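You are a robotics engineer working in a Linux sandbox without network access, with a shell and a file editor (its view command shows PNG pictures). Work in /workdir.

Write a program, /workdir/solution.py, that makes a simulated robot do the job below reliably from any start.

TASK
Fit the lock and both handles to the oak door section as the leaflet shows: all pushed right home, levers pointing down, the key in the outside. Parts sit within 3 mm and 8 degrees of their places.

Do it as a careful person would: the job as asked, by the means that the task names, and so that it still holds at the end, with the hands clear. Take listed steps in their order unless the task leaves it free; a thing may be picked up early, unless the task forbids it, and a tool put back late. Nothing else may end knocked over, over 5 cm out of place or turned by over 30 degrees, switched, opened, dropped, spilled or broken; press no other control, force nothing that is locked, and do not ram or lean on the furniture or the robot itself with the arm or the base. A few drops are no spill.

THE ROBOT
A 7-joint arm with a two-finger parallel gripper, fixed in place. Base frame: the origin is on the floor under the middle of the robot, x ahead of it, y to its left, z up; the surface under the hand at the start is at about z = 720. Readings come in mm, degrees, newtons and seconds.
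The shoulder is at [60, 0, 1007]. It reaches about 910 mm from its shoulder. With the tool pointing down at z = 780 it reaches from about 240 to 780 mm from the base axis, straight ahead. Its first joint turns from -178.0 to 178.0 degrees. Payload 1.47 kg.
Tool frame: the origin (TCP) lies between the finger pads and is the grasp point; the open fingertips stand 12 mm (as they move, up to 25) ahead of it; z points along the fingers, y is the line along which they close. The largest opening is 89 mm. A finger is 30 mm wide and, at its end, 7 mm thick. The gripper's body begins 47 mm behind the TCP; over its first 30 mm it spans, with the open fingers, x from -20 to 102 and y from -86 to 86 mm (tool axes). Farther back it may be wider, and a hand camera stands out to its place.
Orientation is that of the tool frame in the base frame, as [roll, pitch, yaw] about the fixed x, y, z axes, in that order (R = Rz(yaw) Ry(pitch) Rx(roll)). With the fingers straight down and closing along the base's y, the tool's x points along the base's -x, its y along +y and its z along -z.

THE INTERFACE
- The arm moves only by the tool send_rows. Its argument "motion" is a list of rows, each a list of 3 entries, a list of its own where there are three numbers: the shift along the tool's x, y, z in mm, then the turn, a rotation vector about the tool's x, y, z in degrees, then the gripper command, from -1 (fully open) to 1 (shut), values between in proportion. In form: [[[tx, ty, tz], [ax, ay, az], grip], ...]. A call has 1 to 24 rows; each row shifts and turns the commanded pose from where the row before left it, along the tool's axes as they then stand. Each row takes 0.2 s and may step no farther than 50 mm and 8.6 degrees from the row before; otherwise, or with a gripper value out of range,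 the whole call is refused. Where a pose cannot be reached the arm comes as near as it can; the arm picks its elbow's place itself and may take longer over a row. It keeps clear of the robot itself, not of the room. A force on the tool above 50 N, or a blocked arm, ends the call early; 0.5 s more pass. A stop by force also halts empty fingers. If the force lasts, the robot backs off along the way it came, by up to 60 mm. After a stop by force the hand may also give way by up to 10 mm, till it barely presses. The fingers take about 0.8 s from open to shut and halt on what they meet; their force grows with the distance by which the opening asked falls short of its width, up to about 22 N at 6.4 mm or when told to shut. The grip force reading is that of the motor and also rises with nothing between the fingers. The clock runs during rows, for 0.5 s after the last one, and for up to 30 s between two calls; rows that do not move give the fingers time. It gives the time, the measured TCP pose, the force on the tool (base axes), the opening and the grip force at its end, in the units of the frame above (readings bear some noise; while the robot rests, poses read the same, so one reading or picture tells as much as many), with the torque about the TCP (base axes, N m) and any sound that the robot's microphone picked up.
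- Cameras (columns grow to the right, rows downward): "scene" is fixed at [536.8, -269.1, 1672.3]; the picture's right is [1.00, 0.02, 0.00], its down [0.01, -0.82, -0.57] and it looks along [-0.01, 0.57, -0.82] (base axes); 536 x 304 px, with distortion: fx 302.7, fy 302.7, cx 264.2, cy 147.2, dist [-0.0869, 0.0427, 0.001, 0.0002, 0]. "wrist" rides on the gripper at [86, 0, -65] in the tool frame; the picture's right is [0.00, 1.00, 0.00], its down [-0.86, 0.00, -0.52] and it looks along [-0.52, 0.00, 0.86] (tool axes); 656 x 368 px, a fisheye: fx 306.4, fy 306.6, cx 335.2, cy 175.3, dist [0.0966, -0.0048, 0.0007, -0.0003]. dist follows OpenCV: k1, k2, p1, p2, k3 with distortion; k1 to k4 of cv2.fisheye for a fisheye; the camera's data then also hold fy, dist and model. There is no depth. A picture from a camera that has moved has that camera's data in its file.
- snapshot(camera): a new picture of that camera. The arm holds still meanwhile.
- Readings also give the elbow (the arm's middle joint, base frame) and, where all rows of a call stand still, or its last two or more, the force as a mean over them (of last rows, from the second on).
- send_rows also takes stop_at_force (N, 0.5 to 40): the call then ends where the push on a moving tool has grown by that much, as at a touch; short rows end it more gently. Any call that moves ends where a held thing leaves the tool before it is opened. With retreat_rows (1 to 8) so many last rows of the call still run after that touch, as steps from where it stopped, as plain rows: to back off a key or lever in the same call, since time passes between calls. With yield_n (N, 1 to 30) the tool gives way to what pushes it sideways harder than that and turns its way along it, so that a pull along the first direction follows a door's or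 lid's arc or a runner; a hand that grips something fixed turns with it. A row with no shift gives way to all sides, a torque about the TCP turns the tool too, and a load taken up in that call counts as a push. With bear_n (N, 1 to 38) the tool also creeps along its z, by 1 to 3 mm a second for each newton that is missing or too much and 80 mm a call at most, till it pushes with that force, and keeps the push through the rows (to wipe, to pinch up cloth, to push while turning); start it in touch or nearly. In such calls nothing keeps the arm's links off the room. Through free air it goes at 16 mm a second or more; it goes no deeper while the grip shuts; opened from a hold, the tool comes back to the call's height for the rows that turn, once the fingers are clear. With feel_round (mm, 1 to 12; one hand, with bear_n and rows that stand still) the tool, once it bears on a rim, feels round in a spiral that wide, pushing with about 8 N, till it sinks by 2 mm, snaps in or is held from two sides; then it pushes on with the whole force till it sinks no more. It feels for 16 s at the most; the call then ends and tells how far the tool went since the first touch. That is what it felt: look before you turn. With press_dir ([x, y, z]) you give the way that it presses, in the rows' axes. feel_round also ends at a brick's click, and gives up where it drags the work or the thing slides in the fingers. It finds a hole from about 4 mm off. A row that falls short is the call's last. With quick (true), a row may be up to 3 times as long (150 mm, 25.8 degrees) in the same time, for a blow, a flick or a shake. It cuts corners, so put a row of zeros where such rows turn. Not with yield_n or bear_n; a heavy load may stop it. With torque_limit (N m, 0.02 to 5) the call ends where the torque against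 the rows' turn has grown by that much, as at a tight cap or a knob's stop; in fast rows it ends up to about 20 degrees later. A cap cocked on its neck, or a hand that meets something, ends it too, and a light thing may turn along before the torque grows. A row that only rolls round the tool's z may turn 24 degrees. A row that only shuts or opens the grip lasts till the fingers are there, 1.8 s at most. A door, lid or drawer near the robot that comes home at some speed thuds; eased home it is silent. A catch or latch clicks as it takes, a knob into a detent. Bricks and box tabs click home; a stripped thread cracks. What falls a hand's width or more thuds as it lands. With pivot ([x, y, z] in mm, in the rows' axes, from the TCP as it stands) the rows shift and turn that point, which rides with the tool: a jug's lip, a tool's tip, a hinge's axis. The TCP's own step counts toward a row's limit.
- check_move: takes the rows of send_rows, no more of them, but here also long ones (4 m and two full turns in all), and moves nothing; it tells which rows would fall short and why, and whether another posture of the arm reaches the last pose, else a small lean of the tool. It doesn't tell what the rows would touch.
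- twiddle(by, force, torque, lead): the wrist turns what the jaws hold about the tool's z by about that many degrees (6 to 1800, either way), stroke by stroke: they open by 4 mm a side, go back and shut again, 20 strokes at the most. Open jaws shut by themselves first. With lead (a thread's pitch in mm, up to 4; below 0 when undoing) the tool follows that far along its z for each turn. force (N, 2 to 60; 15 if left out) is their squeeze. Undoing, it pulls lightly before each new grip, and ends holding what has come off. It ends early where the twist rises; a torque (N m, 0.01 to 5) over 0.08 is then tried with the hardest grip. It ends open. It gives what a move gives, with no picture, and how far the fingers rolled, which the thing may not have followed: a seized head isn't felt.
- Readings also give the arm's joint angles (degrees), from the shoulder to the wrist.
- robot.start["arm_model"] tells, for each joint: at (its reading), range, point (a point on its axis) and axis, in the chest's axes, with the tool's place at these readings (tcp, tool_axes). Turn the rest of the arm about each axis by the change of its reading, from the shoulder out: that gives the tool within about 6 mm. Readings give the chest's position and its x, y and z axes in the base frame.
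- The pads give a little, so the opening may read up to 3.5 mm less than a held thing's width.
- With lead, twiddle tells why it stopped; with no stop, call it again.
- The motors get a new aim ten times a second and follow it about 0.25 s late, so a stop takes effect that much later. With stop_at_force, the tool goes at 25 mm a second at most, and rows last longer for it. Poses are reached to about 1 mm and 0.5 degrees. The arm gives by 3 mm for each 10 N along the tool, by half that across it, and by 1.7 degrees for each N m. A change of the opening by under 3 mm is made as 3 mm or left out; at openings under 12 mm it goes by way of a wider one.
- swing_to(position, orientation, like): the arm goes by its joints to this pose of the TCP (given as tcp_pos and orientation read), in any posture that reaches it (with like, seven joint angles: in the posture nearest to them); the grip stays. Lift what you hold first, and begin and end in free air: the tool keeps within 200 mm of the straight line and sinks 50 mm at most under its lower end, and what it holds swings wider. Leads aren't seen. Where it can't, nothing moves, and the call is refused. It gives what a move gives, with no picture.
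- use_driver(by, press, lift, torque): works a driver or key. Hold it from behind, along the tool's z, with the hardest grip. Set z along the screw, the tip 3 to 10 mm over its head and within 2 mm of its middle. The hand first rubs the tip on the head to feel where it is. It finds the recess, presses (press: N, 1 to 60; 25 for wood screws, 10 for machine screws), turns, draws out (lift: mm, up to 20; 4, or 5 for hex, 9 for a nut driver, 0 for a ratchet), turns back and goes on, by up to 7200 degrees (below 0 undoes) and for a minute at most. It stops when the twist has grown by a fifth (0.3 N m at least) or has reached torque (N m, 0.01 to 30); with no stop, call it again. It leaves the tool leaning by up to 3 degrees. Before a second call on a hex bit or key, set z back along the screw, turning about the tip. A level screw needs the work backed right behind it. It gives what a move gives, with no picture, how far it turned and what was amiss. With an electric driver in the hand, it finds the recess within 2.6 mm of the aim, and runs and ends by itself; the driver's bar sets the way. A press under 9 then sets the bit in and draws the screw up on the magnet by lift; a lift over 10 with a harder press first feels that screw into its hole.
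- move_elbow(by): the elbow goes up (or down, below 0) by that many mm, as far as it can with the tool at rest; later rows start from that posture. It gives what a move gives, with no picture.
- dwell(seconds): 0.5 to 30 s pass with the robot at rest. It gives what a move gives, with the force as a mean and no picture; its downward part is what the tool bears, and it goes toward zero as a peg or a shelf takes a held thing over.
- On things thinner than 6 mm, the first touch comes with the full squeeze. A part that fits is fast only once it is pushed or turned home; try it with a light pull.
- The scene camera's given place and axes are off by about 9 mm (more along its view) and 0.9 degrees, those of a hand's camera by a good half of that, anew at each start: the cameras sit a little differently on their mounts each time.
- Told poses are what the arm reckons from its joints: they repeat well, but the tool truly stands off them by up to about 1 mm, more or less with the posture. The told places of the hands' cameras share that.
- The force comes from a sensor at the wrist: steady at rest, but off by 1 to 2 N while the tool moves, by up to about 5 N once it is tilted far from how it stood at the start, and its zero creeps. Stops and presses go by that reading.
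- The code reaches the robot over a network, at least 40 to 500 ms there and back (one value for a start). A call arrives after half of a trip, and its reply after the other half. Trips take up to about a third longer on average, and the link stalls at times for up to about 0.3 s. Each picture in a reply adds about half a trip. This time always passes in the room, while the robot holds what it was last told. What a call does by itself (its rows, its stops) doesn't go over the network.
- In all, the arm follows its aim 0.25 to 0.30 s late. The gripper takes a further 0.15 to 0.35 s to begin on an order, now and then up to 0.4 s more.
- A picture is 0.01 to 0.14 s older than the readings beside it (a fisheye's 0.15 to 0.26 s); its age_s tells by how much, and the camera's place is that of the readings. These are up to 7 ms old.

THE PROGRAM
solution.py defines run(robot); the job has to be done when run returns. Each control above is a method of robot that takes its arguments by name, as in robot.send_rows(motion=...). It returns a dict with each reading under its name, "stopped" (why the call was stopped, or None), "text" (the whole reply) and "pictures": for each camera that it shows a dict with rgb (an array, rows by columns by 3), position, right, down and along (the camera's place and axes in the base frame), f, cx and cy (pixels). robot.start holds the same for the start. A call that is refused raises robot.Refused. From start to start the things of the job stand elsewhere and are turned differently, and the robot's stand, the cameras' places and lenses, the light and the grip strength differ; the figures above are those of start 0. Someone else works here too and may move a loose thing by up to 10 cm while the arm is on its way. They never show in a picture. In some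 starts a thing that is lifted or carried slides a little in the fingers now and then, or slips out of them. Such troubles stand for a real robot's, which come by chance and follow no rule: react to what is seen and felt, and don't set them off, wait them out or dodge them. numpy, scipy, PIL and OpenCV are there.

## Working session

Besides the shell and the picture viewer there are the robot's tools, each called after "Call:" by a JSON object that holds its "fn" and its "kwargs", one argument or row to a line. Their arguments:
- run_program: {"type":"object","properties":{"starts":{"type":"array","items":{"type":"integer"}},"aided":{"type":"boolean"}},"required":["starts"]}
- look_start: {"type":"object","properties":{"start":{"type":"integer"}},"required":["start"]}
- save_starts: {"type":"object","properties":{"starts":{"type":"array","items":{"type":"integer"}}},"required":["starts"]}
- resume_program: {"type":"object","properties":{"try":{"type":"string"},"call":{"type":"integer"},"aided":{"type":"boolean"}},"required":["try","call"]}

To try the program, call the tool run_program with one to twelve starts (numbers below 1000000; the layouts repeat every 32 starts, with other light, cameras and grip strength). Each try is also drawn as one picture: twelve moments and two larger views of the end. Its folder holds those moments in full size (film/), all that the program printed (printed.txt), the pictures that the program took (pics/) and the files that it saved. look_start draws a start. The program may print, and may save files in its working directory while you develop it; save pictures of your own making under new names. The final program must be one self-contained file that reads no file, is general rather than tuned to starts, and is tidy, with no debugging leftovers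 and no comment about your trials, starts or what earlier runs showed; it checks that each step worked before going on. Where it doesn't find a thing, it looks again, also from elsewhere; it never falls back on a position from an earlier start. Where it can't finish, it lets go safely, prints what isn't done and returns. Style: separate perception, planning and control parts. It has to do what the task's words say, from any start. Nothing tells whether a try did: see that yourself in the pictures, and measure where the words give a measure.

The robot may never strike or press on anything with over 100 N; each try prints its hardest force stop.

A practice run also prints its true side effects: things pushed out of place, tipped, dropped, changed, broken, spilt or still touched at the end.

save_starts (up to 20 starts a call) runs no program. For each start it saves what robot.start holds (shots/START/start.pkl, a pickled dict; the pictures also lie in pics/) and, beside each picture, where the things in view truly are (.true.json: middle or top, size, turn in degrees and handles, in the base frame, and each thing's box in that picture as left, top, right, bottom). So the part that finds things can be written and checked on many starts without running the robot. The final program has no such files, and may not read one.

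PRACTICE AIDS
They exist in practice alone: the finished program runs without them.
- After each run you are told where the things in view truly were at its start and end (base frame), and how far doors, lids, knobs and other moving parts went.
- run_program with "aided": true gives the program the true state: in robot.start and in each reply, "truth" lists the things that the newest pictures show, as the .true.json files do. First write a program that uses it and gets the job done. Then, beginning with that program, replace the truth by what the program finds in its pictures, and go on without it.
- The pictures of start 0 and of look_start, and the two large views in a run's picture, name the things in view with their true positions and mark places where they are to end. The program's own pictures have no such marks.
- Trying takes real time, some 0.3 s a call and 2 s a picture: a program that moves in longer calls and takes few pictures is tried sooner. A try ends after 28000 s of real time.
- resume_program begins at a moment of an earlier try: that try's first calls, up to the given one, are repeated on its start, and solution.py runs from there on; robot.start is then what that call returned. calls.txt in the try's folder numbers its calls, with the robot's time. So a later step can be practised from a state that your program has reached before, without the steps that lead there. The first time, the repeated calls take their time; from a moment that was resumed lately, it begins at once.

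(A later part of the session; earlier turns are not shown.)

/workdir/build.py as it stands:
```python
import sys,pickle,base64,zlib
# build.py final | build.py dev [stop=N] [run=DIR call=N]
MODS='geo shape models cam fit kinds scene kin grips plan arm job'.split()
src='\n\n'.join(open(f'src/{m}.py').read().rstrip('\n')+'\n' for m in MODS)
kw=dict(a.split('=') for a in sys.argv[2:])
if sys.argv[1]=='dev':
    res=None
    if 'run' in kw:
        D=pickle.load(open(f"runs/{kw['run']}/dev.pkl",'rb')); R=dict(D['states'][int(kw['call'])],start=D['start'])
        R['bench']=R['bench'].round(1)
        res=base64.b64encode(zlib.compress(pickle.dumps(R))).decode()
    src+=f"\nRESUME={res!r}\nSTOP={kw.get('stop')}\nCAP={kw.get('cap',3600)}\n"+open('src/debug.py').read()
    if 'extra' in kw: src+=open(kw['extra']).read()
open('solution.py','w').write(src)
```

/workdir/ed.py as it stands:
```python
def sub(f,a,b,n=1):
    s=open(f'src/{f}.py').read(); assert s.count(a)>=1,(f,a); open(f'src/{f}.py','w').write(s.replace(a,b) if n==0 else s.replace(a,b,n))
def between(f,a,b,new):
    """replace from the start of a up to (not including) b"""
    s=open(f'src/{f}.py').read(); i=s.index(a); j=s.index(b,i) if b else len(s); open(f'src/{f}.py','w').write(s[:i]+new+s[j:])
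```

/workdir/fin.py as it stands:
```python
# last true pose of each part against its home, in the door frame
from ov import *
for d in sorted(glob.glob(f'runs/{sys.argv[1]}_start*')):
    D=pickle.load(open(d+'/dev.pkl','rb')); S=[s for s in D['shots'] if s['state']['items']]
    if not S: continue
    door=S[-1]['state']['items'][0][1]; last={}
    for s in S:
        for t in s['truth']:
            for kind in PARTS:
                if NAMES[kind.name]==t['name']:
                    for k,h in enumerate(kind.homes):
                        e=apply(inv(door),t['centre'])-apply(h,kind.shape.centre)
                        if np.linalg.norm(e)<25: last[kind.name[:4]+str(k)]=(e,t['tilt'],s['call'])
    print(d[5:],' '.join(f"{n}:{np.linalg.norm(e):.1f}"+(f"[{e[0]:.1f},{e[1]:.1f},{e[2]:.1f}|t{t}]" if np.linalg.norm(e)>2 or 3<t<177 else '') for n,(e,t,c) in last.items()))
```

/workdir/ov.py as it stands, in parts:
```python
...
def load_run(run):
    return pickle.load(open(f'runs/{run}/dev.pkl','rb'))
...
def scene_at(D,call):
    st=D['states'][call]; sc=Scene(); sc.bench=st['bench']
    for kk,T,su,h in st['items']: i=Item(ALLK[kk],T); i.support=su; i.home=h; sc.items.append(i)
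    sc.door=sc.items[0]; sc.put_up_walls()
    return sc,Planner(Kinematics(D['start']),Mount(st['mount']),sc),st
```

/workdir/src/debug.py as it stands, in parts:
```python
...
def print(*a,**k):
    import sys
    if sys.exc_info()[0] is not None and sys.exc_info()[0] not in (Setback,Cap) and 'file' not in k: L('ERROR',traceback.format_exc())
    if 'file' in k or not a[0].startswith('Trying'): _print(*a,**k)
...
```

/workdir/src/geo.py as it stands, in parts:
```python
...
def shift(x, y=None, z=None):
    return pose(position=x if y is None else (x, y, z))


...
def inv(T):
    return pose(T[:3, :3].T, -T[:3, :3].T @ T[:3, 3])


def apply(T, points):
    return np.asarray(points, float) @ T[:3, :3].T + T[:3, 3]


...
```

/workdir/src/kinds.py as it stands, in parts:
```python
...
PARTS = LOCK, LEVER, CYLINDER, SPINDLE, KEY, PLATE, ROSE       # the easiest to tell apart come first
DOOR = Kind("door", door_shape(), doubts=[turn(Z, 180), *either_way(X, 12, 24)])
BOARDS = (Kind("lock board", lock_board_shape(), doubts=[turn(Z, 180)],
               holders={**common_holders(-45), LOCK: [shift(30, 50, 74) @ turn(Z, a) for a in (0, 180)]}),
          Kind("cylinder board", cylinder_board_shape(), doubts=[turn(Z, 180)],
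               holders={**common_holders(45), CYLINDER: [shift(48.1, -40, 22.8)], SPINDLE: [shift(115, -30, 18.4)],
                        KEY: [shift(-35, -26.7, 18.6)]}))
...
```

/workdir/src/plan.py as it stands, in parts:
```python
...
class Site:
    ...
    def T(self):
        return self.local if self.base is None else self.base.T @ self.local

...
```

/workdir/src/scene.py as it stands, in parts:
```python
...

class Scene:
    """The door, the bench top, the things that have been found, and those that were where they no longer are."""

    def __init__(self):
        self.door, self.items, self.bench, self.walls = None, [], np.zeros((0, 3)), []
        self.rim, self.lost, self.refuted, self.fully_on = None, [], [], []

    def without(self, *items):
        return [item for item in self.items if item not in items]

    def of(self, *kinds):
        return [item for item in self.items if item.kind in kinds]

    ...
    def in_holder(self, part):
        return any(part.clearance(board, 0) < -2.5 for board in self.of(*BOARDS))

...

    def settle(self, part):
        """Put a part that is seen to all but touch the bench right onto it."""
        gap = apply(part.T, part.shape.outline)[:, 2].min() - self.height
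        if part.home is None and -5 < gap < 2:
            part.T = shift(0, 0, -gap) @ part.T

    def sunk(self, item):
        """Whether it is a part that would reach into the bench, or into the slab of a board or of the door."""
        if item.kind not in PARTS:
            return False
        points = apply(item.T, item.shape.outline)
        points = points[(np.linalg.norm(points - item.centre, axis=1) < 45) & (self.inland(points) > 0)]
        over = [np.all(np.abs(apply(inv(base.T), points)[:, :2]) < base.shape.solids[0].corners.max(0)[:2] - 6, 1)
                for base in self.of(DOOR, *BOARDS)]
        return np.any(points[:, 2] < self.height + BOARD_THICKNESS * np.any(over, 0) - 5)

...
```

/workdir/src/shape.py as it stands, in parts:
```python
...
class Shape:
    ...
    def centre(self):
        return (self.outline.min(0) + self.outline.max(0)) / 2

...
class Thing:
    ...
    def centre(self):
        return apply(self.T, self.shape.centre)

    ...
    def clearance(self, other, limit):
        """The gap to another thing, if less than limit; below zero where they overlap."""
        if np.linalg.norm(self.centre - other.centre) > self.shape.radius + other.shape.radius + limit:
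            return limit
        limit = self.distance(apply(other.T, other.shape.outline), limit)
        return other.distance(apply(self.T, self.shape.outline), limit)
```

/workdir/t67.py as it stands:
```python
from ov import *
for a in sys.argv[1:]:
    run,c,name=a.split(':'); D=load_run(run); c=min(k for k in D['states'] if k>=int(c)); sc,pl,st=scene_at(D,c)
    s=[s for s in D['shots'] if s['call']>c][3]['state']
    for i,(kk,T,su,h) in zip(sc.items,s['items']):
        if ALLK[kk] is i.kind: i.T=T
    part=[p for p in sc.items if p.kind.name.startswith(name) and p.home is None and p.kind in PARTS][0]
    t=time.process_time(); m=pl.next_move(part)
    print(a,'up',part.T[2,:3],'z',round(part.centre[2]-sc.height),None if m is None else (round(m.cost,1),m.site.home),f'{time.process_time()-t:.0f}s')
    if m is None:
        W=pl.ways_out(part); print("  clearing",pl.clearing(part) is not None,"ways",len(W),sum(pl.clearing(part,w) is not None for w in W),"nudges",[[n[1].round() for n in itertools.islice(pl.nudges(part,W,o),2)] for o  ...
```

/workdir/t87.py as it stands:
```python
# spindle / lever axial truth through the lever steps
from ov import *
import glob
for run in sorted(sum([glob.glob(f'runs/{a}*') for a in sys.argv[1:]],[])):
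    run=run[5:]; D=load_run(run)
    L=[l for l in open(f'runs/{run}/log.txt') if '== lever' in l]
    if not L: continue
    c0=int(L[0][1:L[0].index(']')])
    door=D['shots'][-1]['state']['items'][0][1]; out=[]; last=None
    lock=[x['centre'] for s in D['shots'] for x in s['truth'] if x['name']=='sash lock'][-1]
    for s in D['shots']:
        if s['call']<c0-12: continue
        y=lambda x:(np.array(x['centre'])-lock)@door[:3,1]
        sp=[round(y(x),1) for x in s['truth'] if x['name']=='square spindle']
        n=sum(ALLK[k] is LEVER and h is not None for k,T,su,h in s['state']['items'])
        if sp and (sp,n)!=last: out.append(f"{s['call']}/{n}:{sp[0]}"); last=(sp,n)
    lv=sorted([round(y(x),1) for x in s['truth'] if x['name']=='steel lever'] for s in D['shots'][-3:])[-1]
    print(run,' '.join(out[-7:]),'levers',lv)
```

```bash
cd /workdir && cat > p12.py <<'E'
from ed import *
between('scene','    def settle(self, part):','    def sunk(self, item):','''    def settle(self, part):
        """Put a loose part that is seen to all but touch the bench, or the slab of a board or of the door, right onto it."""
        lowest = apply(part.T, part.shape.outline)[:, 2].min()
        slabs = [apply(base.T, base.shape.solids[0].corners)[:, 2].max() for base in self.of(DOOR, *BOARDS) if over_slab(base, part.centre)]
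        for top in (self.height, *slabs) if part.home is None and not self.in_holder(part) else ():
            if -5 < lowest - top < 2:
                part.T = shift(0, 0, top - lowest) @ part.T
                break

''')
sub('scene','''        over = [np.all(np.abs(apply(inv(base.T), points)[:, :2]) < base.shape.solids[0].corners.max(0)[:2] - 6, 1)
                for base in self.of(DOOR, *BOARDS)]
''','''        over = [over_slab(base, points) for base in self.of(DOOR, *BOARDS)]
''')
sub('scene','''class Scene:
''','''def over_slab(base, points):
    """Whether the points lie well within the outline of the slab on which a board or the door stands."""
    return np.all(np.abs(apply(inv(base.T), points)[..., :2]) < base.shape.solids[0].corners.max(0)[:2] - 6, -1)


class Scene:
''')
E
cat ed.py; python3 p12.py && python3 build.py dev cap=4200 && sed -n '/def settle/,/def has_room/p' src/scene.py && cat > t89.py <<'E'
from ov import *
# settle on logged states: how far parts move
for run in sys.argv[1:]:
    D=load_run(run); out=[]
    for c in D['states']:
        sc,pl,st=scene_at(D,c)
        for p in sc.of(*PARTS):
            if p.home is None:
                z=p.T[2,3]; sc.settle(p)
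                if abs(p.T[2,3]-z)>0.05: out.append((p.kind.name,round(p.T[2,3]-z,1),round(p.centre[2]-sc.height),sc.in_holder(p)))
    print(run,sorted(set(out)))
E
python3 t89.py 049_start29 049_start21 049_start5 049_start17 048_start5 | sed 's/np.float64//g; s/np.False_/F/g'; python3 t67.py 049_start29:1233:key
```

```text
def sub(f,a,b,n=1):
    s=open(f'src/{f}.py').read(); assert s.count(a)>=1,(f,a); open(f'src/{f}.py','w').write(s.replace(a,b) if n==0 else s.replace(a,b,n))
def between(f,a,b,new):
    """replace from the start of a up to (not including) b"""
    s=open(f'src/{f}.py').read(); i=s.index(a); j=s.index(b,i) if b else len(s); open(f'src/{f}.py','w').write(s[:i]+new+s[j:])
    def settle(self, part):
        """Put a loose part that is seen to all but touch the bench, or the slab of a board or of the door, right onto it."""
        lowest = apply(part.T, part.shape.outline)[:, 2].min()
        slabs = [apply(base.T, base.shape.solids[0].corners)[:, 2].max() for base in self.of(DOOR, *BOARDS) if over_slab(base, part.centre)]
        for top in (self.height, *slabs) if part.home is None and not self.in_holder(part) else ():
            if -5 < lowest - top < 2:
                part.T = shift(0, 0, top - lowest) @ part.T
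                break

    def sunk(self, item):
        """Whether it is a part that would reach into the bench, or into the slab of a board or of the door."""
        if item.kind not in PARTS:
            return False
        points = apply(item.T, item.shape.outline)
        points = points[(np.linalg.norm(points - item.centre, axis=1) < 45) & (self.inland(points) > 0)]
        over = [over_slab(base, points) for base in self.of(DOOR, *BOARDS)]
        return np.any(points[:, 2] < self.height + BOARD_THICKNESS * np.any(over, 0) - 5)

    def has_room(self, item, others):
049_start29 [('key', (3.1), 12, False), ('lever', (1.1), 11, False), ('lever', (3.0), 19, False), ('lock', (0.2), 52, False), ('rose', (-1.4), 25, False), ('rose', (-0.8), 33, False), ('rose', (-0.7), 33, False), ('rose', (-0.5), 33, False), ('rose', (-0.3), 33, False), ('rose', (-0.1), 34, False), ('rose', (0.1), 34, False), ('rose', (0.5), 21, False), ('rose', (0.6), 11, False), ('rose', (0.7), 11, False), ('rose', (0.8), 12, False), ('rose', (0.9), 12, False)]
049_start21 [('lever', (-1.4), 14, False), ('lever', (-0.2), 14, False), ('lever', (-0.2), 19, False), ('lever', (0.2), 15, False), ('lock', (-0.5), 11, False), ('rose', (0.8), 11, False)]
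049_start5 [('keyhole plate', (-0.1), 25, False), ('lever', (1.4), 14, False), ('rose', (-0.8), 25, False), ('rose', (0.6), 25, False), ('rose', (2.1), 25, False), ('rose', (2.5), 13, False)]
049_start17 [('lever', (0.8), 11, False), ('lever', (1.4), 17, False), ('lock', (-0.1), 52, False), ('rose', (-1.3), 25, False), ('rose', (-0.9), 34, False), ('rose', (-0.8), 33, False), ('rose', (-0.7), 34, False), ('rose', (-0.3), 25, False), ('rose', (-0.2), 11, False), ('rose', (0.4), 25, False)]
048_start5 [('keyhole plate', (-0.5), 24, False), ('keyhole plate', (-0.4), 25, False), ('keyhole plate', (-0.3), 25, False), ('keyhole plate', (-0.2), 24, False), ('keyhole plate', (-0.1), 13, False), ('keyhole plate', (-0.1), 25, False), ('keyhole plate', (0.6), 25, False), ('keyhole plate', (0.8), 7, False), ('lever', (-1.4), 14, False), ('lever', (2.2), 16, False), ('rose', (-1.0), 11, False), ('rose', (-0.7), 25, False), ('rose', (0.7), 13, False)]
049_start29:1233:key up [-0.  0.  1.] z 13 (np.float64(1.9), 0) 0s
```

```bash
cd /workdir && sed -n '/^class Thing/,$p' src/shape.py; python3 - <<'E'
from ov import *
for run in ('049_start29','049_start17','049_start21'):
    D=load_run(run); sc,pl,st=scene_at(D,min(D['states']))
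    print(run,[(p.kind.name,round(p.centre[2]-sc.height),round(float(min(p.clearance(b,0) for b in sc.of(*BOARDS))),1)) for p in sc.of(*PARTS)])
E
```

```text
class Thing:
    """A shape at a pose."""

    def __init__(self, shape, T):
        self.shape, self.T = shape, T

    @property
    def centre(self):
        return apply(self.T, self.shape.centre)

    def hides(self, eye, points):
        local = inv(self.T)
        return self.shape.hides(apply(local, eye), apply(local, points))

    def distance(self, points, limit):
        return self.shape.distance(apply(inv(self.T), points), limit)

    def clearance(self, other, limit):
        """The gap to another thing, if less than limit; below zero where they overlap."""
        if np.linalg.norm(self.centre - other.centre) > self.shape.radius + other.shape.radius + limit:
            return limit
        limit = self.distance(apply(other.T, other.shape.outline), limit)
        return other.distance(apply(self.T, self.shape.outline), limit)
049_start29 [('keyhole plate', 34, -6.0), ('cylinder', 32, -2.4), ('spindle', 26, -3.6), ('key', 27, -1.0), ('keyhole plate', 33, -5.7), ('lock', 51, 0.0), ('lever', 6, 0.0), ('lever', 10, 0.0), ('rose', 33, 0.0), ('rose', 34, -0.6)]
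049_start17 [('keyhole plate', 33, -6.0), ('cylinder', 31, -2.5), ('spindle', 28, -3.0), ('key', 27, -0.6), ('keyhole plate', 34, -5.9), ('lock', 52, 0.0), ('lever', 16, 0.0), ('lever', 10, 0.0), ('rose', 34, 0.0), ('rose', 25, 0.0)]
049_start21 [('keyhole plate', 32, -5.7), ('cylinder', 30, -5.2), ('spindle', 26, -3.1), ('key', 26, -2.6), ('keyhole plate', 33, -5.9), ('lock', 11, 0.0), ('lever', 15, 0.0), ('lever', 14, 0.0), ('rose', 33, -0.9), ('rose', 29, 0.0)]
```

```bash
cd /workdir && python3 build.py dev cap=4500 && cp -r src bak/src_050
```

```text
(no output)
```

Call:
{"fn": "run_program", "kwargs": {
  "starts": [12,61,39,40,41,47,54,55,56,57,60,62],
  "aided": true
}}

```text
start 12: the program ran to its end; ended at 1589 s after 901 calls; force stops 0; side effects: none; picture: runs/050_start12/film.png
truly, at the start (base frame, mm): sash lock middle [277.0, 649.0, 772.0], turned -62.0 degrees; square spindle middle [702.0, 159.0, 747.0], turned -46.0 degrees; lock cylinder middle [654.0, 100.0, 751.0], turned -46.0 degrees; lever rose middle [365.0, 526.0, 745.0], turned -68.0 degrees; keyhole plate middle [312.0, 560.0, 754.0], turned -62.0 degrees; steel lever middle [262.0, 416.0, 730.0], turned 176.0 degrees; lever rose middle [448.0, -4.0, 745.0], turned -121.0 degrees; keyhole plate middle [581.0, 148.0, 754.0], turned -46.0 degrees; steel lever middle [359.0, 119.0, 729.0], turned 18.0 degrees; door key middle [592.0, 57.0, 747.0], turned -46.0 degrees
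truly, at the end (base frame, mm): sash lock middle [407.0, 329.0, 879.0], turned -45.0 degrees; lock cylinder middle [379.0, 302.0, 860.0], turned -45.0 degrees; steel lever middle [390.0, 397.0, 806.0], turned 135.0 degrees; lever rose middle [418.0, 369.0, 860.0], turned 135.0 degrees; keyhole plate middle [359.0, 322.0, 859.0], turned -45.0 degrees; steel lever middle [475.0, 311.0, 806.0], turned -46.0 degrees; lock board middle [274.0, 590.0, 752.0], turned -62.0 degrees; leaflet middle [748.0, 355.0, 853.0], turned -46.0 degrees
truly, parts that move: brown sample box lid flap turns from 90 (shut) to 0 (open) degrees: 0 at the start, 0 to 0 on the way, 0 at the end; brown sample box right lid wing turns from 90 (shut) to 0 (open) degrees: 0 at the start, 0 to 0 on the way, 0 at the end; brown sample box lid turns from 90 (shut) to 0 (open) degrees: 0 at the start, 0 to 0 on the way, 0 at the end
All parts are fitted and home.

start 61: the program ran to its end; ended at 1544 s after 898 calls; force stops 0; side effects: none; picture: runs/050_start61/film.png
truly, at the start (base frame, mm): sash lock middle [337.0, 576.0, 772.0], turned 124.0 degrees; square spindle middle [707.0, 146.0, 747.0], turned -43.0 degrees; lock cylinder middle [663.0, 84.0, 751.0], turned -43.0 degrees; lever rose middle [418.0, 534.0, 754.0], turned -120.0 degrees; keyhole plate middle [362.0, 512.0, 754.0], turned -55.0 degrees; steel lever middle [206.0, 359.0, 729.0], turned -56.0 degrees; lever rose middle [579.0, -27.0, 754.0], turned -129.0 degrees; keyhole plate middle [588.0, 128.0, 754.0], turned -43.0 degrees; steel lever middle [392.0, 89.0, 729.0], turned 9.0 degrees; door key middle [603.0, 38.0, 747.0], turned -43.0 degrees; cylinder board middle [607.0, 82.0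, 752.0], turned -43.0 degrees
truly, at the end (base frame, mm): sash lock middle [442.0, 293.0, 879.0], turned -45.0 degrees; lock cylinder middle [414.0, 267.0, 860.0], turned -45.0 degrees; keyhole plate middle [396.0, 286.0, 859.0], turned -45.0 degrees; steel lever middle [425.0, 362.0, 806.0], turned 135.0 degrees; lever rose middle [453.0, 333.0, 860.0], turned 135.0 degrees; steel lever middle [511.0, 276.0, 806.0], turned -45.0 degrees; lock board middle [320.0, 537.0, 752.0], turned -55.0 degrees; leaflet middle [768.0, 324.0, 853.0], turned -48.0 degrees
truly, parts that move: brown sample box lid flap turns from 90 (shut) to 0 (open) degrees: 0 at the start, 0 to 0 on the way, 0 at the end; brown sample box right lid wing turns from 90 (shut) to 0 (open) degrees: 0 at the start, 0 to 0 on the way, 0 at the end; brown sample box lid turns from 90 (shut) to 0 (open) degrees: 0 at the start, 0 to 0 on the way, 0 at the end; brown sample box left lid wing turns from 90 (shut) to 0 (open) degrees: 0 at the start, 0 to 0 on the way, 0 at the end
All parts are fitted and home.

start 39: the program ran to its end; ended at 1484 s after 809 calls; force stops 0; side effects: none; picture: runs/050_start39/film.png
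truly, at the start (base frame, mm): sash lock middle [229.0, 674.0, 772.0], turned -57.0 degrees; square spindle middle [630.0, 205.0, 747.0], turned -46.0 degrees; lock cylinder middle [583.0, 146.0, 751.0], turned -46.0 degrees; lever rose middle [180.0, 409.0, 745.0], turned 81.0 degrees; keyhole plate middle [193.0, 570.0, 754.0], turned -47.0 degrees; steel lever middle [113.0, 472.0, 791.0], turned 133.0 degrees; lever rose middle [368.0, 253.0, 745.0], turned 47.0 degrees; keyhole plate middle [509.0, 193.0, 754.0], turned -46.0 degrees; steel lever middle [407.0, 119.0, 791.0], turned -46.0 degrees; door key middle [520.0, 103.0, 747.0], turned -46.0 degrees; cylinder board middle [526.0, 147.0, 752.0], turned -46.0 degrees
truly, at the end (base frame, mm): sash lock middle [336.0, 400.0, 879.0], turned -45.0 degrees; lock cylinder middle [309.0, 373.0, 860.0], turned -45.0 degrees; lever rose middle [347.0, 439.0, 860.0], turned 135.0 degrees; keyhole plate middle [290.0, 392.0, 859.0], turned -45.0 degrees; steel lever middle [405.0, 382.0, 806.0], turned -45.0 degrees; steel lever middle [318.0, 467.0, 806.0], turned 136.0 degrees; lock board middle [147.0, 589.0, 752.0], turned -47.0 degrees; leaflet middle [667.0, 412.0, 853.0], turned -49.0 degrees
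truly, parts that move: brown sample box lid flap turns from 90 (shut) to 0 (open) degrees: 0 at the start, 0 to 0 on the way, 0 at the end; brown sample box right lid wing turns from 90 (shut) to 0 (open) degrees: 0 at the start, 0 to 0 on the way, 0 at the end
All parts are fitted and home.

start 40: the program ran to its end; ended at 1889 s after 920 calls; force stops 0; side effects: none; picture: runs/050_start40/film.png
truly, at the start (base frame, mm): sash lock middle [279.0, 771.0, 772.0], turned 119.0 degrees; square spindle middle [748.0, 250.0, 747.0], turned -47.0 degrees; lock cylinder middle [700.0, 191.0, 751.0], turned -47.0 degrees; lever rose middle [314.0, 508.0, 745.0], turned -115.0 degrees; keyhole plate middle [295.0, 621.0, 754.0], turned -45.0 degrees; steel lever middle [219.0, 521.0, 791.0], turned 135.0 degrees; lever rose middle [517.0, 264.0, 745.0], turned 131.0 degrees; keyhole plate middle [627.0, 239.0, 754.0], turned -47.0 degrees; steel lever middle [430.0, 252.0, 729.0], turned -86.0 degrees; door key middle [637.0, 149.0, 747.0], turned -47.0 degrees
truly, at the end (base frame, mm): sash lock middle [442.0, 435.0, 879.0], turned -45.0 degrees; lock cylinder middle [415.0, 408.0, 860.0], turned -45.0 degrees; lever rose middle [453.0, 475.0, 860.0], turned 135.0 degrees; keyhole plate middle [434.0, 389.0, 859.0], turned -45.0 degrees; steel lever middle [511.0, 418.0, 806.0], turned -45.0 degrees; lever rose middle [482.0, 446.0, 860.0], turned -45.0 degrees; keyhole plate middle [395.0, 428.0, 859.0], turned -45.0 degrees; steel lever middle [424.0, 502.0, 807.0], turned 136.0 degrees; door key middle [443.0, 388.0, 859.0], turned -45.0 degrees; lock board middle [249.0, 639.0, 752.0], turned -45.0 degrees; leaflet middle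 [795.0, 448.0, 853.0], turned -45.0 degrees
truly, parts that move: brown sample box lid flap turns from 90 (shut) to 0 (open) degrees: 0 at the start, 0 to 0 on the way, 0 at the end
All parts are fitted and home.

start 41: the program ran to its end; ended at 1908 s after 969 calls; force stops 0; side effects: none; picture: runs/050_start41/film.png
truly, at the start (base frame, mm): sash lock middle [230.0, 666.0, 772.0], turned -62.0 degrees; square spindle middle [642.0, 245.0, 747.0], turned -43.0 degrees; lock cylinder middle [598.0, 183.0, 751.0], turned -43.0 degrees; lever rose middle [112.0, 564.0, 754.0], turned -124.0 degrees; keyhole plate middle [265.0, 577.0, 754.0], turned -62.0 degrees; steel lever middle [161.0, 402.0, 729.0], turned 9.0 degrees; lever rose middle [427.0, 226.0, 745.0], turned 53.0 degrees; keyhole plate middle [522.0, 226.0, 754.0], turned -43.0 degrees; steel lever middle [381.0, 229.0, 740.0], turned -118.0 degrees; door key middle [538.0, 137.0, 747.0], turned -43.0 degrees
truly, at the end (base frame, mm): sash lock middle [407.0, 399.0, 879.0], turned -45.0 degrees; lock cylinder middle [379.0, 373.0, 860.0], turned -45.0 degrees; lever rose middle [447.0, 410.0, 860.0], turned -45.0 degrees; keyhole plate middle [399.0, 354.0, 859.0], turned -45.0 degrees; steel lever middle [475.0, 383.0, 806.0], turned -45.0 degrees; lever rose middle [418.0, 439.0, 860.0], turned 135.0 degrees; keyhole plate middle [361.0, 391.0, 859.0], turned -45.0 degrees; steel lever middle [389.0, 467.0, 806.0], turned 135.0 degrees; door key middle [407.0, 354.0, 859.0], turned -46.0 degrees; lock board middle [226.0, 607.0, 752.0], turned -62.0 degrees; leaflet middle [740.0, 423.0, 853.0], turned -45.0 degrees
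truly, parts that move: brown sample box lid flap turns from 90 (shut) to 0 (open) degrees: 0 at the start, 0 to 0 on the way, 0 at the end
All parts are fitted and home.

start 47: the program ran to its end; ended at 1710 s after 958 calls; force stops 0; side effects: none; picture: runs/050_start47/film.png
truly, at the start (base frame, mm): sash lock middle [290.0, 684.0, 768.0], turned -99.0 degrees; square spindle middle [741.0, 162.0, 747.0], turned -47.0 degrees; lock cylinder middle [692.0, 104.0, 751.0], turned -47.0 degrees; lever rose middle [241.0, 317.0, 745.0], turned 32.0 degrees; keyhole plate middle [416.0, 559.0, 754.0], turned -48.0 degrees; steel lever middle [335.0, 463.0, 791.0], turned 132.0 degrees; lever rose middle [517.0, 293.0, 745.0], turned -62.0 degrees; keyhole plate middle [620.0, 153.0, 754.0], turned -47.0 degrees; steel lever middle [440.0, 206.0, 729.0], turned -22.0 degrees; door key middle [628.0, 63.0, 747.0], turned -47.0 degrees
truly, at the end (base frame, mm): sash lock middle [442.0, 364.0, 879.0], turned -45.0 degrees; lock cylinder middle [415.0, 337.0, 860.0], turned -44.0 degrees; lever rose middle [453.0, 404.0, 860.0], turned 135.0 degrees; keyhole plate middle [396.0, 356.0, 859.0], turned -45.0 degrees; steel lever middle [424.0, 431.0, 806.0], turned 135.0 degrees; lever rose middle [482.0, 375.0, 860.0], turned -45.0 degrees; keyhole plate middle [434.0, 318.0, 859.0], turned -45.0 degrees; steel lever middle [511.0, 347.0, 806.0], turned -45.0 degrees; door key middle [443.0, 318.0, 859.0], turned -44.0 degrees; lock board middle [372.0, 578.0, 752.0], turned -48.0 degrees
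truly, parts that move: brown sample box lid flap turns from 90 (shut) to 0 (open) degrees: 0 at the start, 0 to 0 on the way, 0 at the end; brown sample box right lid wing turns from 90 (shut) to 0 (open) degrees: 0 at the start, 0 to 0 on the way, 0 at the end; brown sample box lid turns from 90 (shut) to 0 (open) degrees: 0 at the start, 0 to 0 on the way, 0 at the end
All parts are fitted and home.

start 54: the program ran to its end; ended at 1858 s after 879 calls; force stops 0; side effects: none; picture: runs/050_start54/film.png
truly, at the start (base frame, mm): sash lock middle [231.0, 585.0, 763.0], turned -46.0 degrees; square spindle middle [772.0, 106.0, 747.0], turned -47.0 degrees; lock cylinder middle [724.0, 48.0, 751.0], turned -47.0 degrees; lever rose middle [176.0, 336.0, 745.0], turned 32.0 degrees; keyhole plate middle [394.0, 461.0, 754.0], turned -51.0 degrees; steel lever middle [416.0, 374.0, 740.0], turned -110.0 degrees; lever rose middle [551.0, 460.0, 745.0], turned -86.0 degrees; keyhole plate middle [652.0, 96.0, 754.0], turned -47.0 degrees; steel lever middle [486.0, 120.0, 737.0], turned 51.0 degrees; door key middle [661.0, 5.0, 747.0], turned -47.0 degrees
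truly, at the end (base frame, mm): sash lock middle [512.0, 294.0, 879.0], turned -45.0 degrees; lock cylinder middle [486.0, 267.0, 860.0], turned -45.0 degrees; lever rose middle [524.0, 333.0, 860.0], turned 135.0 degrees; keyhole plate middle [466.0, 286.0, 859.0], turned -45.0 degrees; steel lever middle [495.0, 361.0, 807.0], turned 135.0 degrees; steel lever middle [582.0, 276.0, 806.0], turned -44.0 degrees; lock board middle [350.0, 484.0, 752.0], turned -51.0 degrees
truly, parts that move: brown sample box lid flap turns from 90 (shut) to 0 (open) degrees: 0 at the start, 0 to 0 on the way, 0 at the end; brown sample box left lid wing turns from 90 (shut) to 0 (open) degrees: 0 at the start, 0 to 0 on the way, 0 at the end; brown sample box lid turns from 90 (shut) to 0 (open) degrees: 0 at the start, 0 to 0 on the way, 0 at the end; brown sample box right lid wing turns from 90 (shut) to 0 (open) degrees: 0 at the start, 0 to 0 on the way, 0 at the end
All parts are fitted and home.

start 55: the program ran to its end; ended at 1993 s after 923 calls; force stops 0; side effects: none; picture: runs/050_start55/film.png
truly, at the start (base frame, mm): sash lock middle [266.0, 634.0, 772.0], turned 140.0 degrees; square spindle middle [695.0, 236.0, 747.0], turned -48.0 degrees; lock cylinder middle [647.0, 178.0, 751.0], turned -48.0 degrees; lever rose middle [271.0, 428.0, 731.0], turned 150.0 degrees; keyhole plate middle [269.0, 566.0, 754.0], turned -40.0 degrees; steel lever middle [271.0, 357.0, 729.0], turned 132.0 degrees; lever rose middle [532.0, 261.0, 745.0], turned 163.0 degrees; keyhole plate middle [575.0, 228.0, 754.0], turned -48.0 degrees; steel lever middle [461.0, 235.0, 740.0], turned -174.0 degrees; door key middle [583.0, 137.0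, 747.0], turned -48.0 degrees
truly, at the end (base frame, mm): sash lock middle [442.0, 364.0, 879.0], turned -45.0 degrees; lock cylinder middle [415.0, 337.0, 860.0], turned -45.0 degrees; lever rose middle [453.0, 404.0, 860.0], turned 135.0 degrees; keyhole plate middle [435.0, 318.0, 859.0], turned -44.0 degrees; steel lever middle [425.0, 432.0, 806.0], turned 135.0 degrees; lever rose middle [482.0, 375.0, 860.0], turned -45.0 degrees; keyhole plate middle [396.0, 356.0, 859.0], turned -46.0 degrees; steel lever middle [511.0, 347.0, 806.0], turned -45.0 degrees; door key middle [444.0, 318.0, 859.0], turned -45.0 degrees; lock board middle [222.0, 580.0, 752.0], turned -40.0 degrees; leaflet middle [780.0, 392.0, 853.0], turned -44.0 degrees
truly, parts that move: brown sample box lid flap turns from 90 (shut) to 0 (open) degrees: 0 at the start, 0 to 0 on the way, 0 at the end
All parts are fitted and home.

start 56: the program ran to its end; ended at 2274 s after 1266 calls; force stops 0; side effects: none; picture: runs/050_start56/film.png
truly, at the start (base frame, mm): sash lock middle [280.0, 684.0, 772.0], turned -28.0 degrees; square spindle middle [684.0, 236.0, 747.0], turned -36.0 degrees; lock cylinder middle [648.0, 170.0, 751.0], turned -36.0 degrees; lever rose middle [437.0, 311.0, 745.0], turned 114.0 degrees; keyhole plate middle [292.0, 599.0, 754.0], turned -40.0 degrees; steel lever middle [285.0, 459.0, 739.0], turned 58.0 degrees; lever rose middle [521.0, 45.0, 754.0], turned 46.0 degrees; keyhole plate middle [567.0, 204.0, 754.0], turned -36.0 degrees; steel lever middle [335.0, 191.0, 729.0], turned 13.0 degrees; door key middle [593.0, 117.0, 747.0], turned -36.0 degrees
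truly, at the end (base frame, mm): sash lock middle [407.0, 400.0, 879.0], turned -45.0 degrees; lock cylinder middle [379.0, 373.0, 860.0], turned -45.0 degrees; keyhole plate middle [361.0, 392.0, 859.0], turned -45.0 degrees; steel lever middle [476.0, 382.0, 806.0], turned -44.0 degrees; lever rose middle [418.0, 439.0, 860.0], turned 135.0 degrees; steel lever middle [388.0, 468.0, 806.0], turned 135.0 degrees; lock board middle [245.0, 613.0, 752.0], turned -40.0 degrees
truly, parts that move: brown sample box lid flap turns from 90 (shut) to 0 (open) degrees: 0 at the start, 0 to 0 on the way, 0 at the end; brown sample box right lid wing turns from 90 (shut) to 0 (open) degrees: 0 at the start, 0 to 0 on the way, 0 at the end
All parts are fitted and home.

start 57: the program ran to its end; ended at 1973 s after 1106 calls; force stops 0; side effects: none; picture: runs/050_start57/film.png
truly, at the start (base frame, mm): sash lock middle [409.0, 196.0, 772.0], turned 106.0 degrees; square spindle middle [559.0, -497.0, 747.0], turned -88.0 degrees; lock cylinder middle [484.0, -509.0, 751.0], turned -88.0 degrees; lever rose middle [640.0, 88.0, 745.0], turned -128.0 degrees; keyhole plate middle [453.0, 67.0, 754.0], turned -90.0 degrees; steel lever middle [279.0, -43.0, 729.0], turned 107.0 degrees; lever rose middle [430.0, -342.0, 731.0], turned -58.0 degrees; keyhole plate middle [461.0, -425.0, 754.0], turned -88.0 degrees; steel lever middle [380.0, -324.0, 734.0], turned -175.0 degrees; door key middle [409.0, -499.0, 747.0], turned -88.0 degrees
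truly, at the end (base frame, mm): sash lock middle [470.0, -155.0, 879.0], turned -90.0 degrees; lock cylinder middle [432.0, -155.0, 860.0], turned -90.0 degrees; lever rose middle [506.0, -134.0, 860.0], turned 90.0 degrees; keyhole plate middle [433.0, -128.0, 859.0], turned -90.0 degrees; steel lever middle [507.0, -216.0, 806.0], turned -90.0 degrees; lever rose middle [506.0, -176.0, 860.0], turned -90.0 degrees; keyhole plate middle [433.0, -182.0, 859.0], turned -90.0 degrees; steel lever middle [506.0, -95.0, 806.0], turned 90.0 degrees; door key middle [439.0, -189.0, 859.0], turned -90.0 degrees; lock board middle [433.0, 112.0, 752.0], turned -90.0 degrees; leaflet middle [727.0, -381.0, 853.0], turned -91.0 degrees
truly, parts that move: brown sample box lid flap turns from 90 (shut) to 0 (open) degrees: 0 at the start, 0 to 0 on the way, 0 at the end; brown sample box right lid wing turns from 90 (shut) to 0 (open) degrees: 0 at the start, 0 to 0 on the way, 0 at the end; brown sample box lid turns from 90 (shut) to 0 (open) degrees: 0 at the start, 0 to 0 on the way, 0 at the end; brown sample box left lid wing turns from 90 (shut) to 0 (open) degrees: 0 at the start, 0 to 0 on the way, 0 at the end
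All parts are fitted and home.

start 60: the program ran to its end; ended at 1686 s after 874 calls; force stops 0; side effects: none; picture: runs/050_start60/film.png
truly, at the start (base frame, mm): sash lock middle [187.0, 760.0, 772.0], turned -46.0 degrees; square spindle middle [680.0, 239.0, 747.0], turned -46.0 degrees; lock cylinder middle [633.0, 180.0, 751.0], turned -46.0 degrees; lever rose middle [235.0, 583.0, 745.0], turned 91.0 degrees; keyhole plate middle [245.0, 685.0, 754.0], turned -46.0 degrees; steel lever middle [108.0, 524.0, 734.0], turned -152.0 degrees; lever rose middle [415.0, 92.0, 745.0], turned -87.0 degrees; keyhole plate middle [560.0, 228.0, 754.0], turned -46.0 degrees; steel lever middle [438.0, 205.0, 729.0], turned 160.0 degrees; door key middle [570.0, 137.0, 747.0], turned -46.0 degrees
truly, at the end (base frame, mm): sash lock middle [371.0, 435.0, 879.0], turned -45.0 degrees; lock cylinder middle [344.0, 409.0, 860.0], turned -45.0 degrees; steel lever middle [354.0, 502.0, 806.0], turned 136.0 degrees; lever rose middle [382.0, 475.0, 860.0], turned 135.0 degrees; keyhole plate middle [325.0, 428.0, 859.0], turned -45.0 degrees; lock board middle [199.0, 704.0, 752.0], turned -46.0 degrees; leaflet middle [711.0, 452.0, 853.0], turned -45.0 degrees
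truly, parts that move: brown sample box lid flap turns from 90 (shut) to 0 (open) degrees: 0 at the start, 0 to 0 on the way, 0 at the end; brown sample box right lid wing turns from 90 (shut) to 0 (open) degrees: 0 at the start, 0 to 0 on the way, 0 at the end
All parts are fitted and home.

start 62: the program ran to its end; ended at 2059 s after 1188 calls; force stops 0; side effects: none; picture: runs/050_start62/film.png
truly, at the start (base frame, mm): sash lock middle [156.0, 617.0, 763.0], turned 137.0 degrees; square spindle middle [694.0, 186.0, 747.0], turned -48.0 degrees; lock cylinder middle [644.0, 129.0, 751.0], turned -48.0 degrees; lever rose middle [386.0, 472.0, 745.0], turned -73.0 degrees; keyhole plate middle [297.0, 515.0, 754.0], turned -48.0 degrees; steel lever middle [217.0, 418.0, 791.0], turned 132.0 degrees; lever rose middle [495.0, 143.0, 754.0], turned -163.0 degrees; keyhole plate middle [573.0, 179.0, 754.0], turned -48.0 degrees; steel lever middle [435.0, 202.0, 729.0], turned -46.0 degrees; door key middle [580.0, 88.0, 747.0], turned -48.0 degrees; lock board middle [252.0, 535.0, 752.0], turned -48.0 degrees
truly, at the end (base frame, mm): sash lock middle [442.0, 364.0, 879.0], turned -45.0 degrees; lock cylinder middle [415.0, 337.0, 860.0], turned -45.0 degrees; lever rose middle [453.0, 404.0, 860.0], turned 135.0 degrees; keyhole plate middle [435.0, 318.0, 859.0], turned -45.0 degrees; steel lever middle [511.0, 347.0, 806.0], turned -45.0 degrees; lever rose middle [482.0, 375.0, 860.0], turned -45.0 degrees; keyhole plate middle [395.0, 357.0, 859.0], turned -45.0 degrees; steel lever middle [425.0, 432.0, 806.0], turned 135.0 degrees; door key middle [444.0, 318.0, 859.0], turned -45.0 degrees; lock board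 middle [252.0, 535.0, 752.0], turned -48.0 degrees
truly, parts that move: brown sample box lid flap turns from 90 (shut) to 0 (open) degrees: 0 at the start, 0 to 0 on the way, 0 at the end
All parts are fitted and home.
```

```bash
cd /workdir && ./sm 050 && python3 fin.py 050 && python3 t87.py 050
```

```text
## runs/050_start12 [901] END clock 1589 cpu 172 wall 2259
[435]    stop: row 2: it sank and bears again, or is held from two sides [-1.5  0.6 -1. ] []
## runs/050_start39 [809] END clock 1484 cpu 142 wall 2122
## runs/050_start40 [920] END clock 1888 cpu 165 wall 2499
[570]    stop: row 2: it sank and bears again, or is held from two sides [ 1.2 -0.8 -2.7] []
## runs/050_start41 [969] END clock 1908 cpu 157 wall 2478
[300]    stop: row 13: the held thing left the tool [ 0.4  0.1 -0.2] []
[304] SETBACK the keyhole plate slipped from the fingers
[534]  err [-0.   0.  -1.1] SLID 
[860]  err [-0.1  0.8 -0.4] SLID 
## runs/050_start47 [958] END clock 1710 cpu 189 wall 2402
[361]    stop: row 9: the held thing left the tool [-0.6 -0.5 -0.4] []
[365] SETBACK the keyhole plate slipped from the fingers
[540]  err [-0.3 -1.1 -1.5] SLID 
[632]  err [-0.5  0.7 -0.9] SLID 
[640]  err [-0.4  0.8 -0.6] SLID 
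[849]  err [-0.7  3.2 -2.3] SLID 
## runs/050_start54 [879] END clock 1858 cpu 180 wall 2483
## runs/050_start55 [923] END clock 1993 cpu 199 wall 2618
[365]  err [-0.5  2.1  1. ] SLID 
[384]    stop: row 2: it sank and bears again, or is held from two sides [-1.6  0.5 -0.5] []
[428]    stop: row 24: the held thing left the tool [0.  0.7 0.5] ['heard: thud']
[433] SETBACK the rose slipped from the fingers
[580]  err [1.1 0.1 0.9] SLID 
## runs/050_start56 [1266] END clock 2274 cpu 267 wall 2946
[276]    stop: row 8: the held thing left the tool [-0.9 -1.2  6.4] []
[280] SETBACK the keyhole plate slipped from the fingers
[515]    stop: row 10: the held thing left the tool [0.8 1.1 1.2] []
[519] SETBACK the rose slipped from the fingers
[552]  err [0.2 0.  0.6] SLID 
[566]  err [-0.1  1.5  0.7] SLID 
[569]  err [ 0.5  1.7 -1.6] SLID DOUBT
[569] SETBACK the rose has moved far in the fingers
[570]  parking NONE 0s
[611]  err [-1.2  0.5 -1.3] SLID 
[614]  err [ 0.8 -0.7  1.5] SLID 
[626]  err [0.5 1.5 0.7] SLID 
[629]  err [-0.5  1.1 -1.2] SLID 
[658]    stop: row 2: it sank and bears again, or is held from two sides [0.1 0.2 0.9] []
## runs/050_start57 [1106] END clock 1973 cpu 189 wall 2570
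[821]    stop: None F [0.7 1.4 0.2] ['heard: thud']
[838]    stop: None F [0.5 1.3 0.2] ['heard: thud']
[849]  inspect 4 keyhol0 0.21 -9.9(54.7) cylind0 0.47 0.2(-0.3) key0 0.25 9.1(-60.6) keyhol1 0.62 -1.2(-0.7) l
## runs/050_start60 [874] END clock 1685 cpu 145 wall 2266
[433]    stop: row 2: it sank and bears again, or is held from two sides [-0.7  1.2 -1.8] []
## runs/050_start61 [898] END clock 1544 cpu 173 wall 2225
## runs/050_start62 [1188] END clock 2059 cpu 203 wall 2576
[289]  err [-0.3  0.7 -0.1] SLID 
[495]    stop: row 13: the held thing left the tool [-0.2  1.  -1.1] []
[499] SETBACK the rose slipped from the fingers
[621]  err [0.3 0.3 0.6] SLID 
[663]    stop: row 5: the held thing left the tool [ 0.1  0.9 -1. ] []
[667] SETBACK the lever slipped from the fingers
[773]  plan NONE 0s
[773]  clearing NONE 0s
[773]  clearing NONE 0s
[780] SETBACK the fingers had no room at the lever
[805] SETBACK something is not where it was
[930]  plan NONE 0s
[945]  parking NONE 0s
[963] SETBACK the fingers had no room at the key
050_start12 lock0:1.4 cyli0:1.1 spin0:0.7 keyh0:1.8 keyh1:2.6[0.1,2.1,-1.6|t0] rose1:1.2 rose0:1.3 leve0:2.1[0.5,0.6,-2.0|t1] leve1:2.4[1.0,-0.8,-1.9|t1] key0:1.7
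050_start39 lock0:1.1 cyli0:0.9 spin0:0.6 rose1:0.3 keyh0:1.3 keyh1:1.4 rose0:0.5 leve0:1.7 leve1:2.0 key0:1.3
050_start40 lock0:1.0 cyli0:1.1 spin0:1.8 keyh0:1.1 keyh1:2.2[-0.0,2.2,-0.4|t0] rose1:1.0 rose0:1.4 leve0:1.9 leve1:1.2 key0:0.9
050_start41 lock0:0.7 cyli0:0.9 spin0:0.3 keyh0:0.9 keyh1:1.3 rose1:0.8 rose0:0.5 leve0:1.8 leve1:2.0[-1.1,-0.9,-1.4|t1] key0:1.6
050_start47 lock0:0.6 cyli0:0.7 spin0:0.9 rose0:0.6 keyh1:0.9 keyh0:0.6 rose1:0.9 leve0:1.2 leve1:2.3[-1.3,-1.6,-1.0|t1] key0:0.5
050_start54 lock0:1.3 cyli0:0.7 spin0:0.5 rose0:0.2 keyh1:1.6 keyh0:1.2 rose1:0.5 leve0:1.8 leve1:1.1 key0:1.2
050_start55 lock0:0.8 cyli0:0.5 spin0:0.7 keyh0:1.7 keyh1:1.5 rose1:0.5 rose0:0.6 leve0:2.1[1.0,0.5,-1.8|t1] leve1:2.1[0.1,-0.9,-1.9|t1] key0:1.8
050_start56 lock0:0.8 cyli0:0.6 spin0:0.2 keyh1:1.1 keyh0:1.1 rose0:0.7 rose1:1.0 leve0:1.6 leve1:1.3 key0:1.0
050_start57 lock0:1.0 cyli0:0.7 spin0:1.9 keyh1:2.0 keyh0:1.9 rose0:0.9 rose1:0.7 leve0:2.2[1.0,-0.3,-2.0|t1] leve1:2.6[0.1,-1.6,-2.1|t1] key0:2.0
050_start60 lock0:1.8 cyli0:2.0 spin0:1.2 keyh0:1.6 keyh1:2.4[-0.4,1.8,-1.5|t0] rose1:1.6 rose0:1.9 leve0:2.4[-0.8,1.0,-2.0|t1] leve1:2.8[-1.8,-0.4,-2.1|t1] key0:1.6
050_start61 lock0:0.9 cyli0:1.8 spin0:1.3 keyh1:1.8 keyh0:1.9 rose1:0.5 rose0:0.8 leve0:2.1[1.1,0.8,-1.7|t1] leve1:1.9 key0:2.3[1.1,1.6,-1.3|t2]
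050_start62 lock0:0.9 cyli0:0.7 spin0:1.4 keyh0:1.6 keyh1:1.3 rose1:0.9 rose0:0.6 leve0:1.6 leve1:2.1[-0.2,-1.7,-1.3|t1] key0:1.5
050_start12 543/0:0.0 668/1:0.0 780/2:0.0 levers [np.float64(60.2), np.float64(-60.8)]
050_start39 519/0:0.0 594/1:0.0 665/2:-0.7 674/2:-1.4 levers [np.float64(-61.5), np.float64(60.1)]
050_start40 589/0:0.8 700/1:0.8 773/2:0.8 levers [np.float64(-60.7), np.float64(60.2)]
050_start41 577/0:-0.7 735/1:0.7 812/2:0.7 levers [np.float64(-59.5), np.float64(60.7)]
050_start47 579/0:0.7 727/1:0.7 795/2:0.7 805/2:-0.0 levers [np.float64(60.0), np.float64(-60.9)]
050_start54 518/0:-0.7 673/1:-0.7 750/2:-0.7 levers [np.float64(59.5), np.float64(-62.2)]
050_start55 543/0:-0.7 699/1:3.6 725/1:-0.7 806/2:-0.7 levers [np.float64(60.1), np.float64(-60.8)]
050_start56 887/1:-2.1 901/1:-1.4 994/2:-2.8 1029/2:-1.4 1180/2:1.4 1221/2:-1.4 1242/2:-0.0 levers [np.float64(-61.6), np.float64(61.5)]
050_start57 526/0:-1.0 690/1:-1.1 762/2:-1.1 levers [np.float64(-61.1), np.float64(59.9)]
050_start60 513/0:-1.3 671/1:0.1 680/1:-0.6 743/2:-0.6 levers [np.float64(59.4), np.float64(-61.5)]
050_start61 536/0:0.1 650/1:1.5 760/2:1.5 769/2:0.8 levers [np.float64(60.8), np.float64(-60.8)]
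050_start62 578/0:-0.7 747/1:-0.7 905/2:-0.7 levers [np.float64(-60.7), np.float64(60.2)]
```

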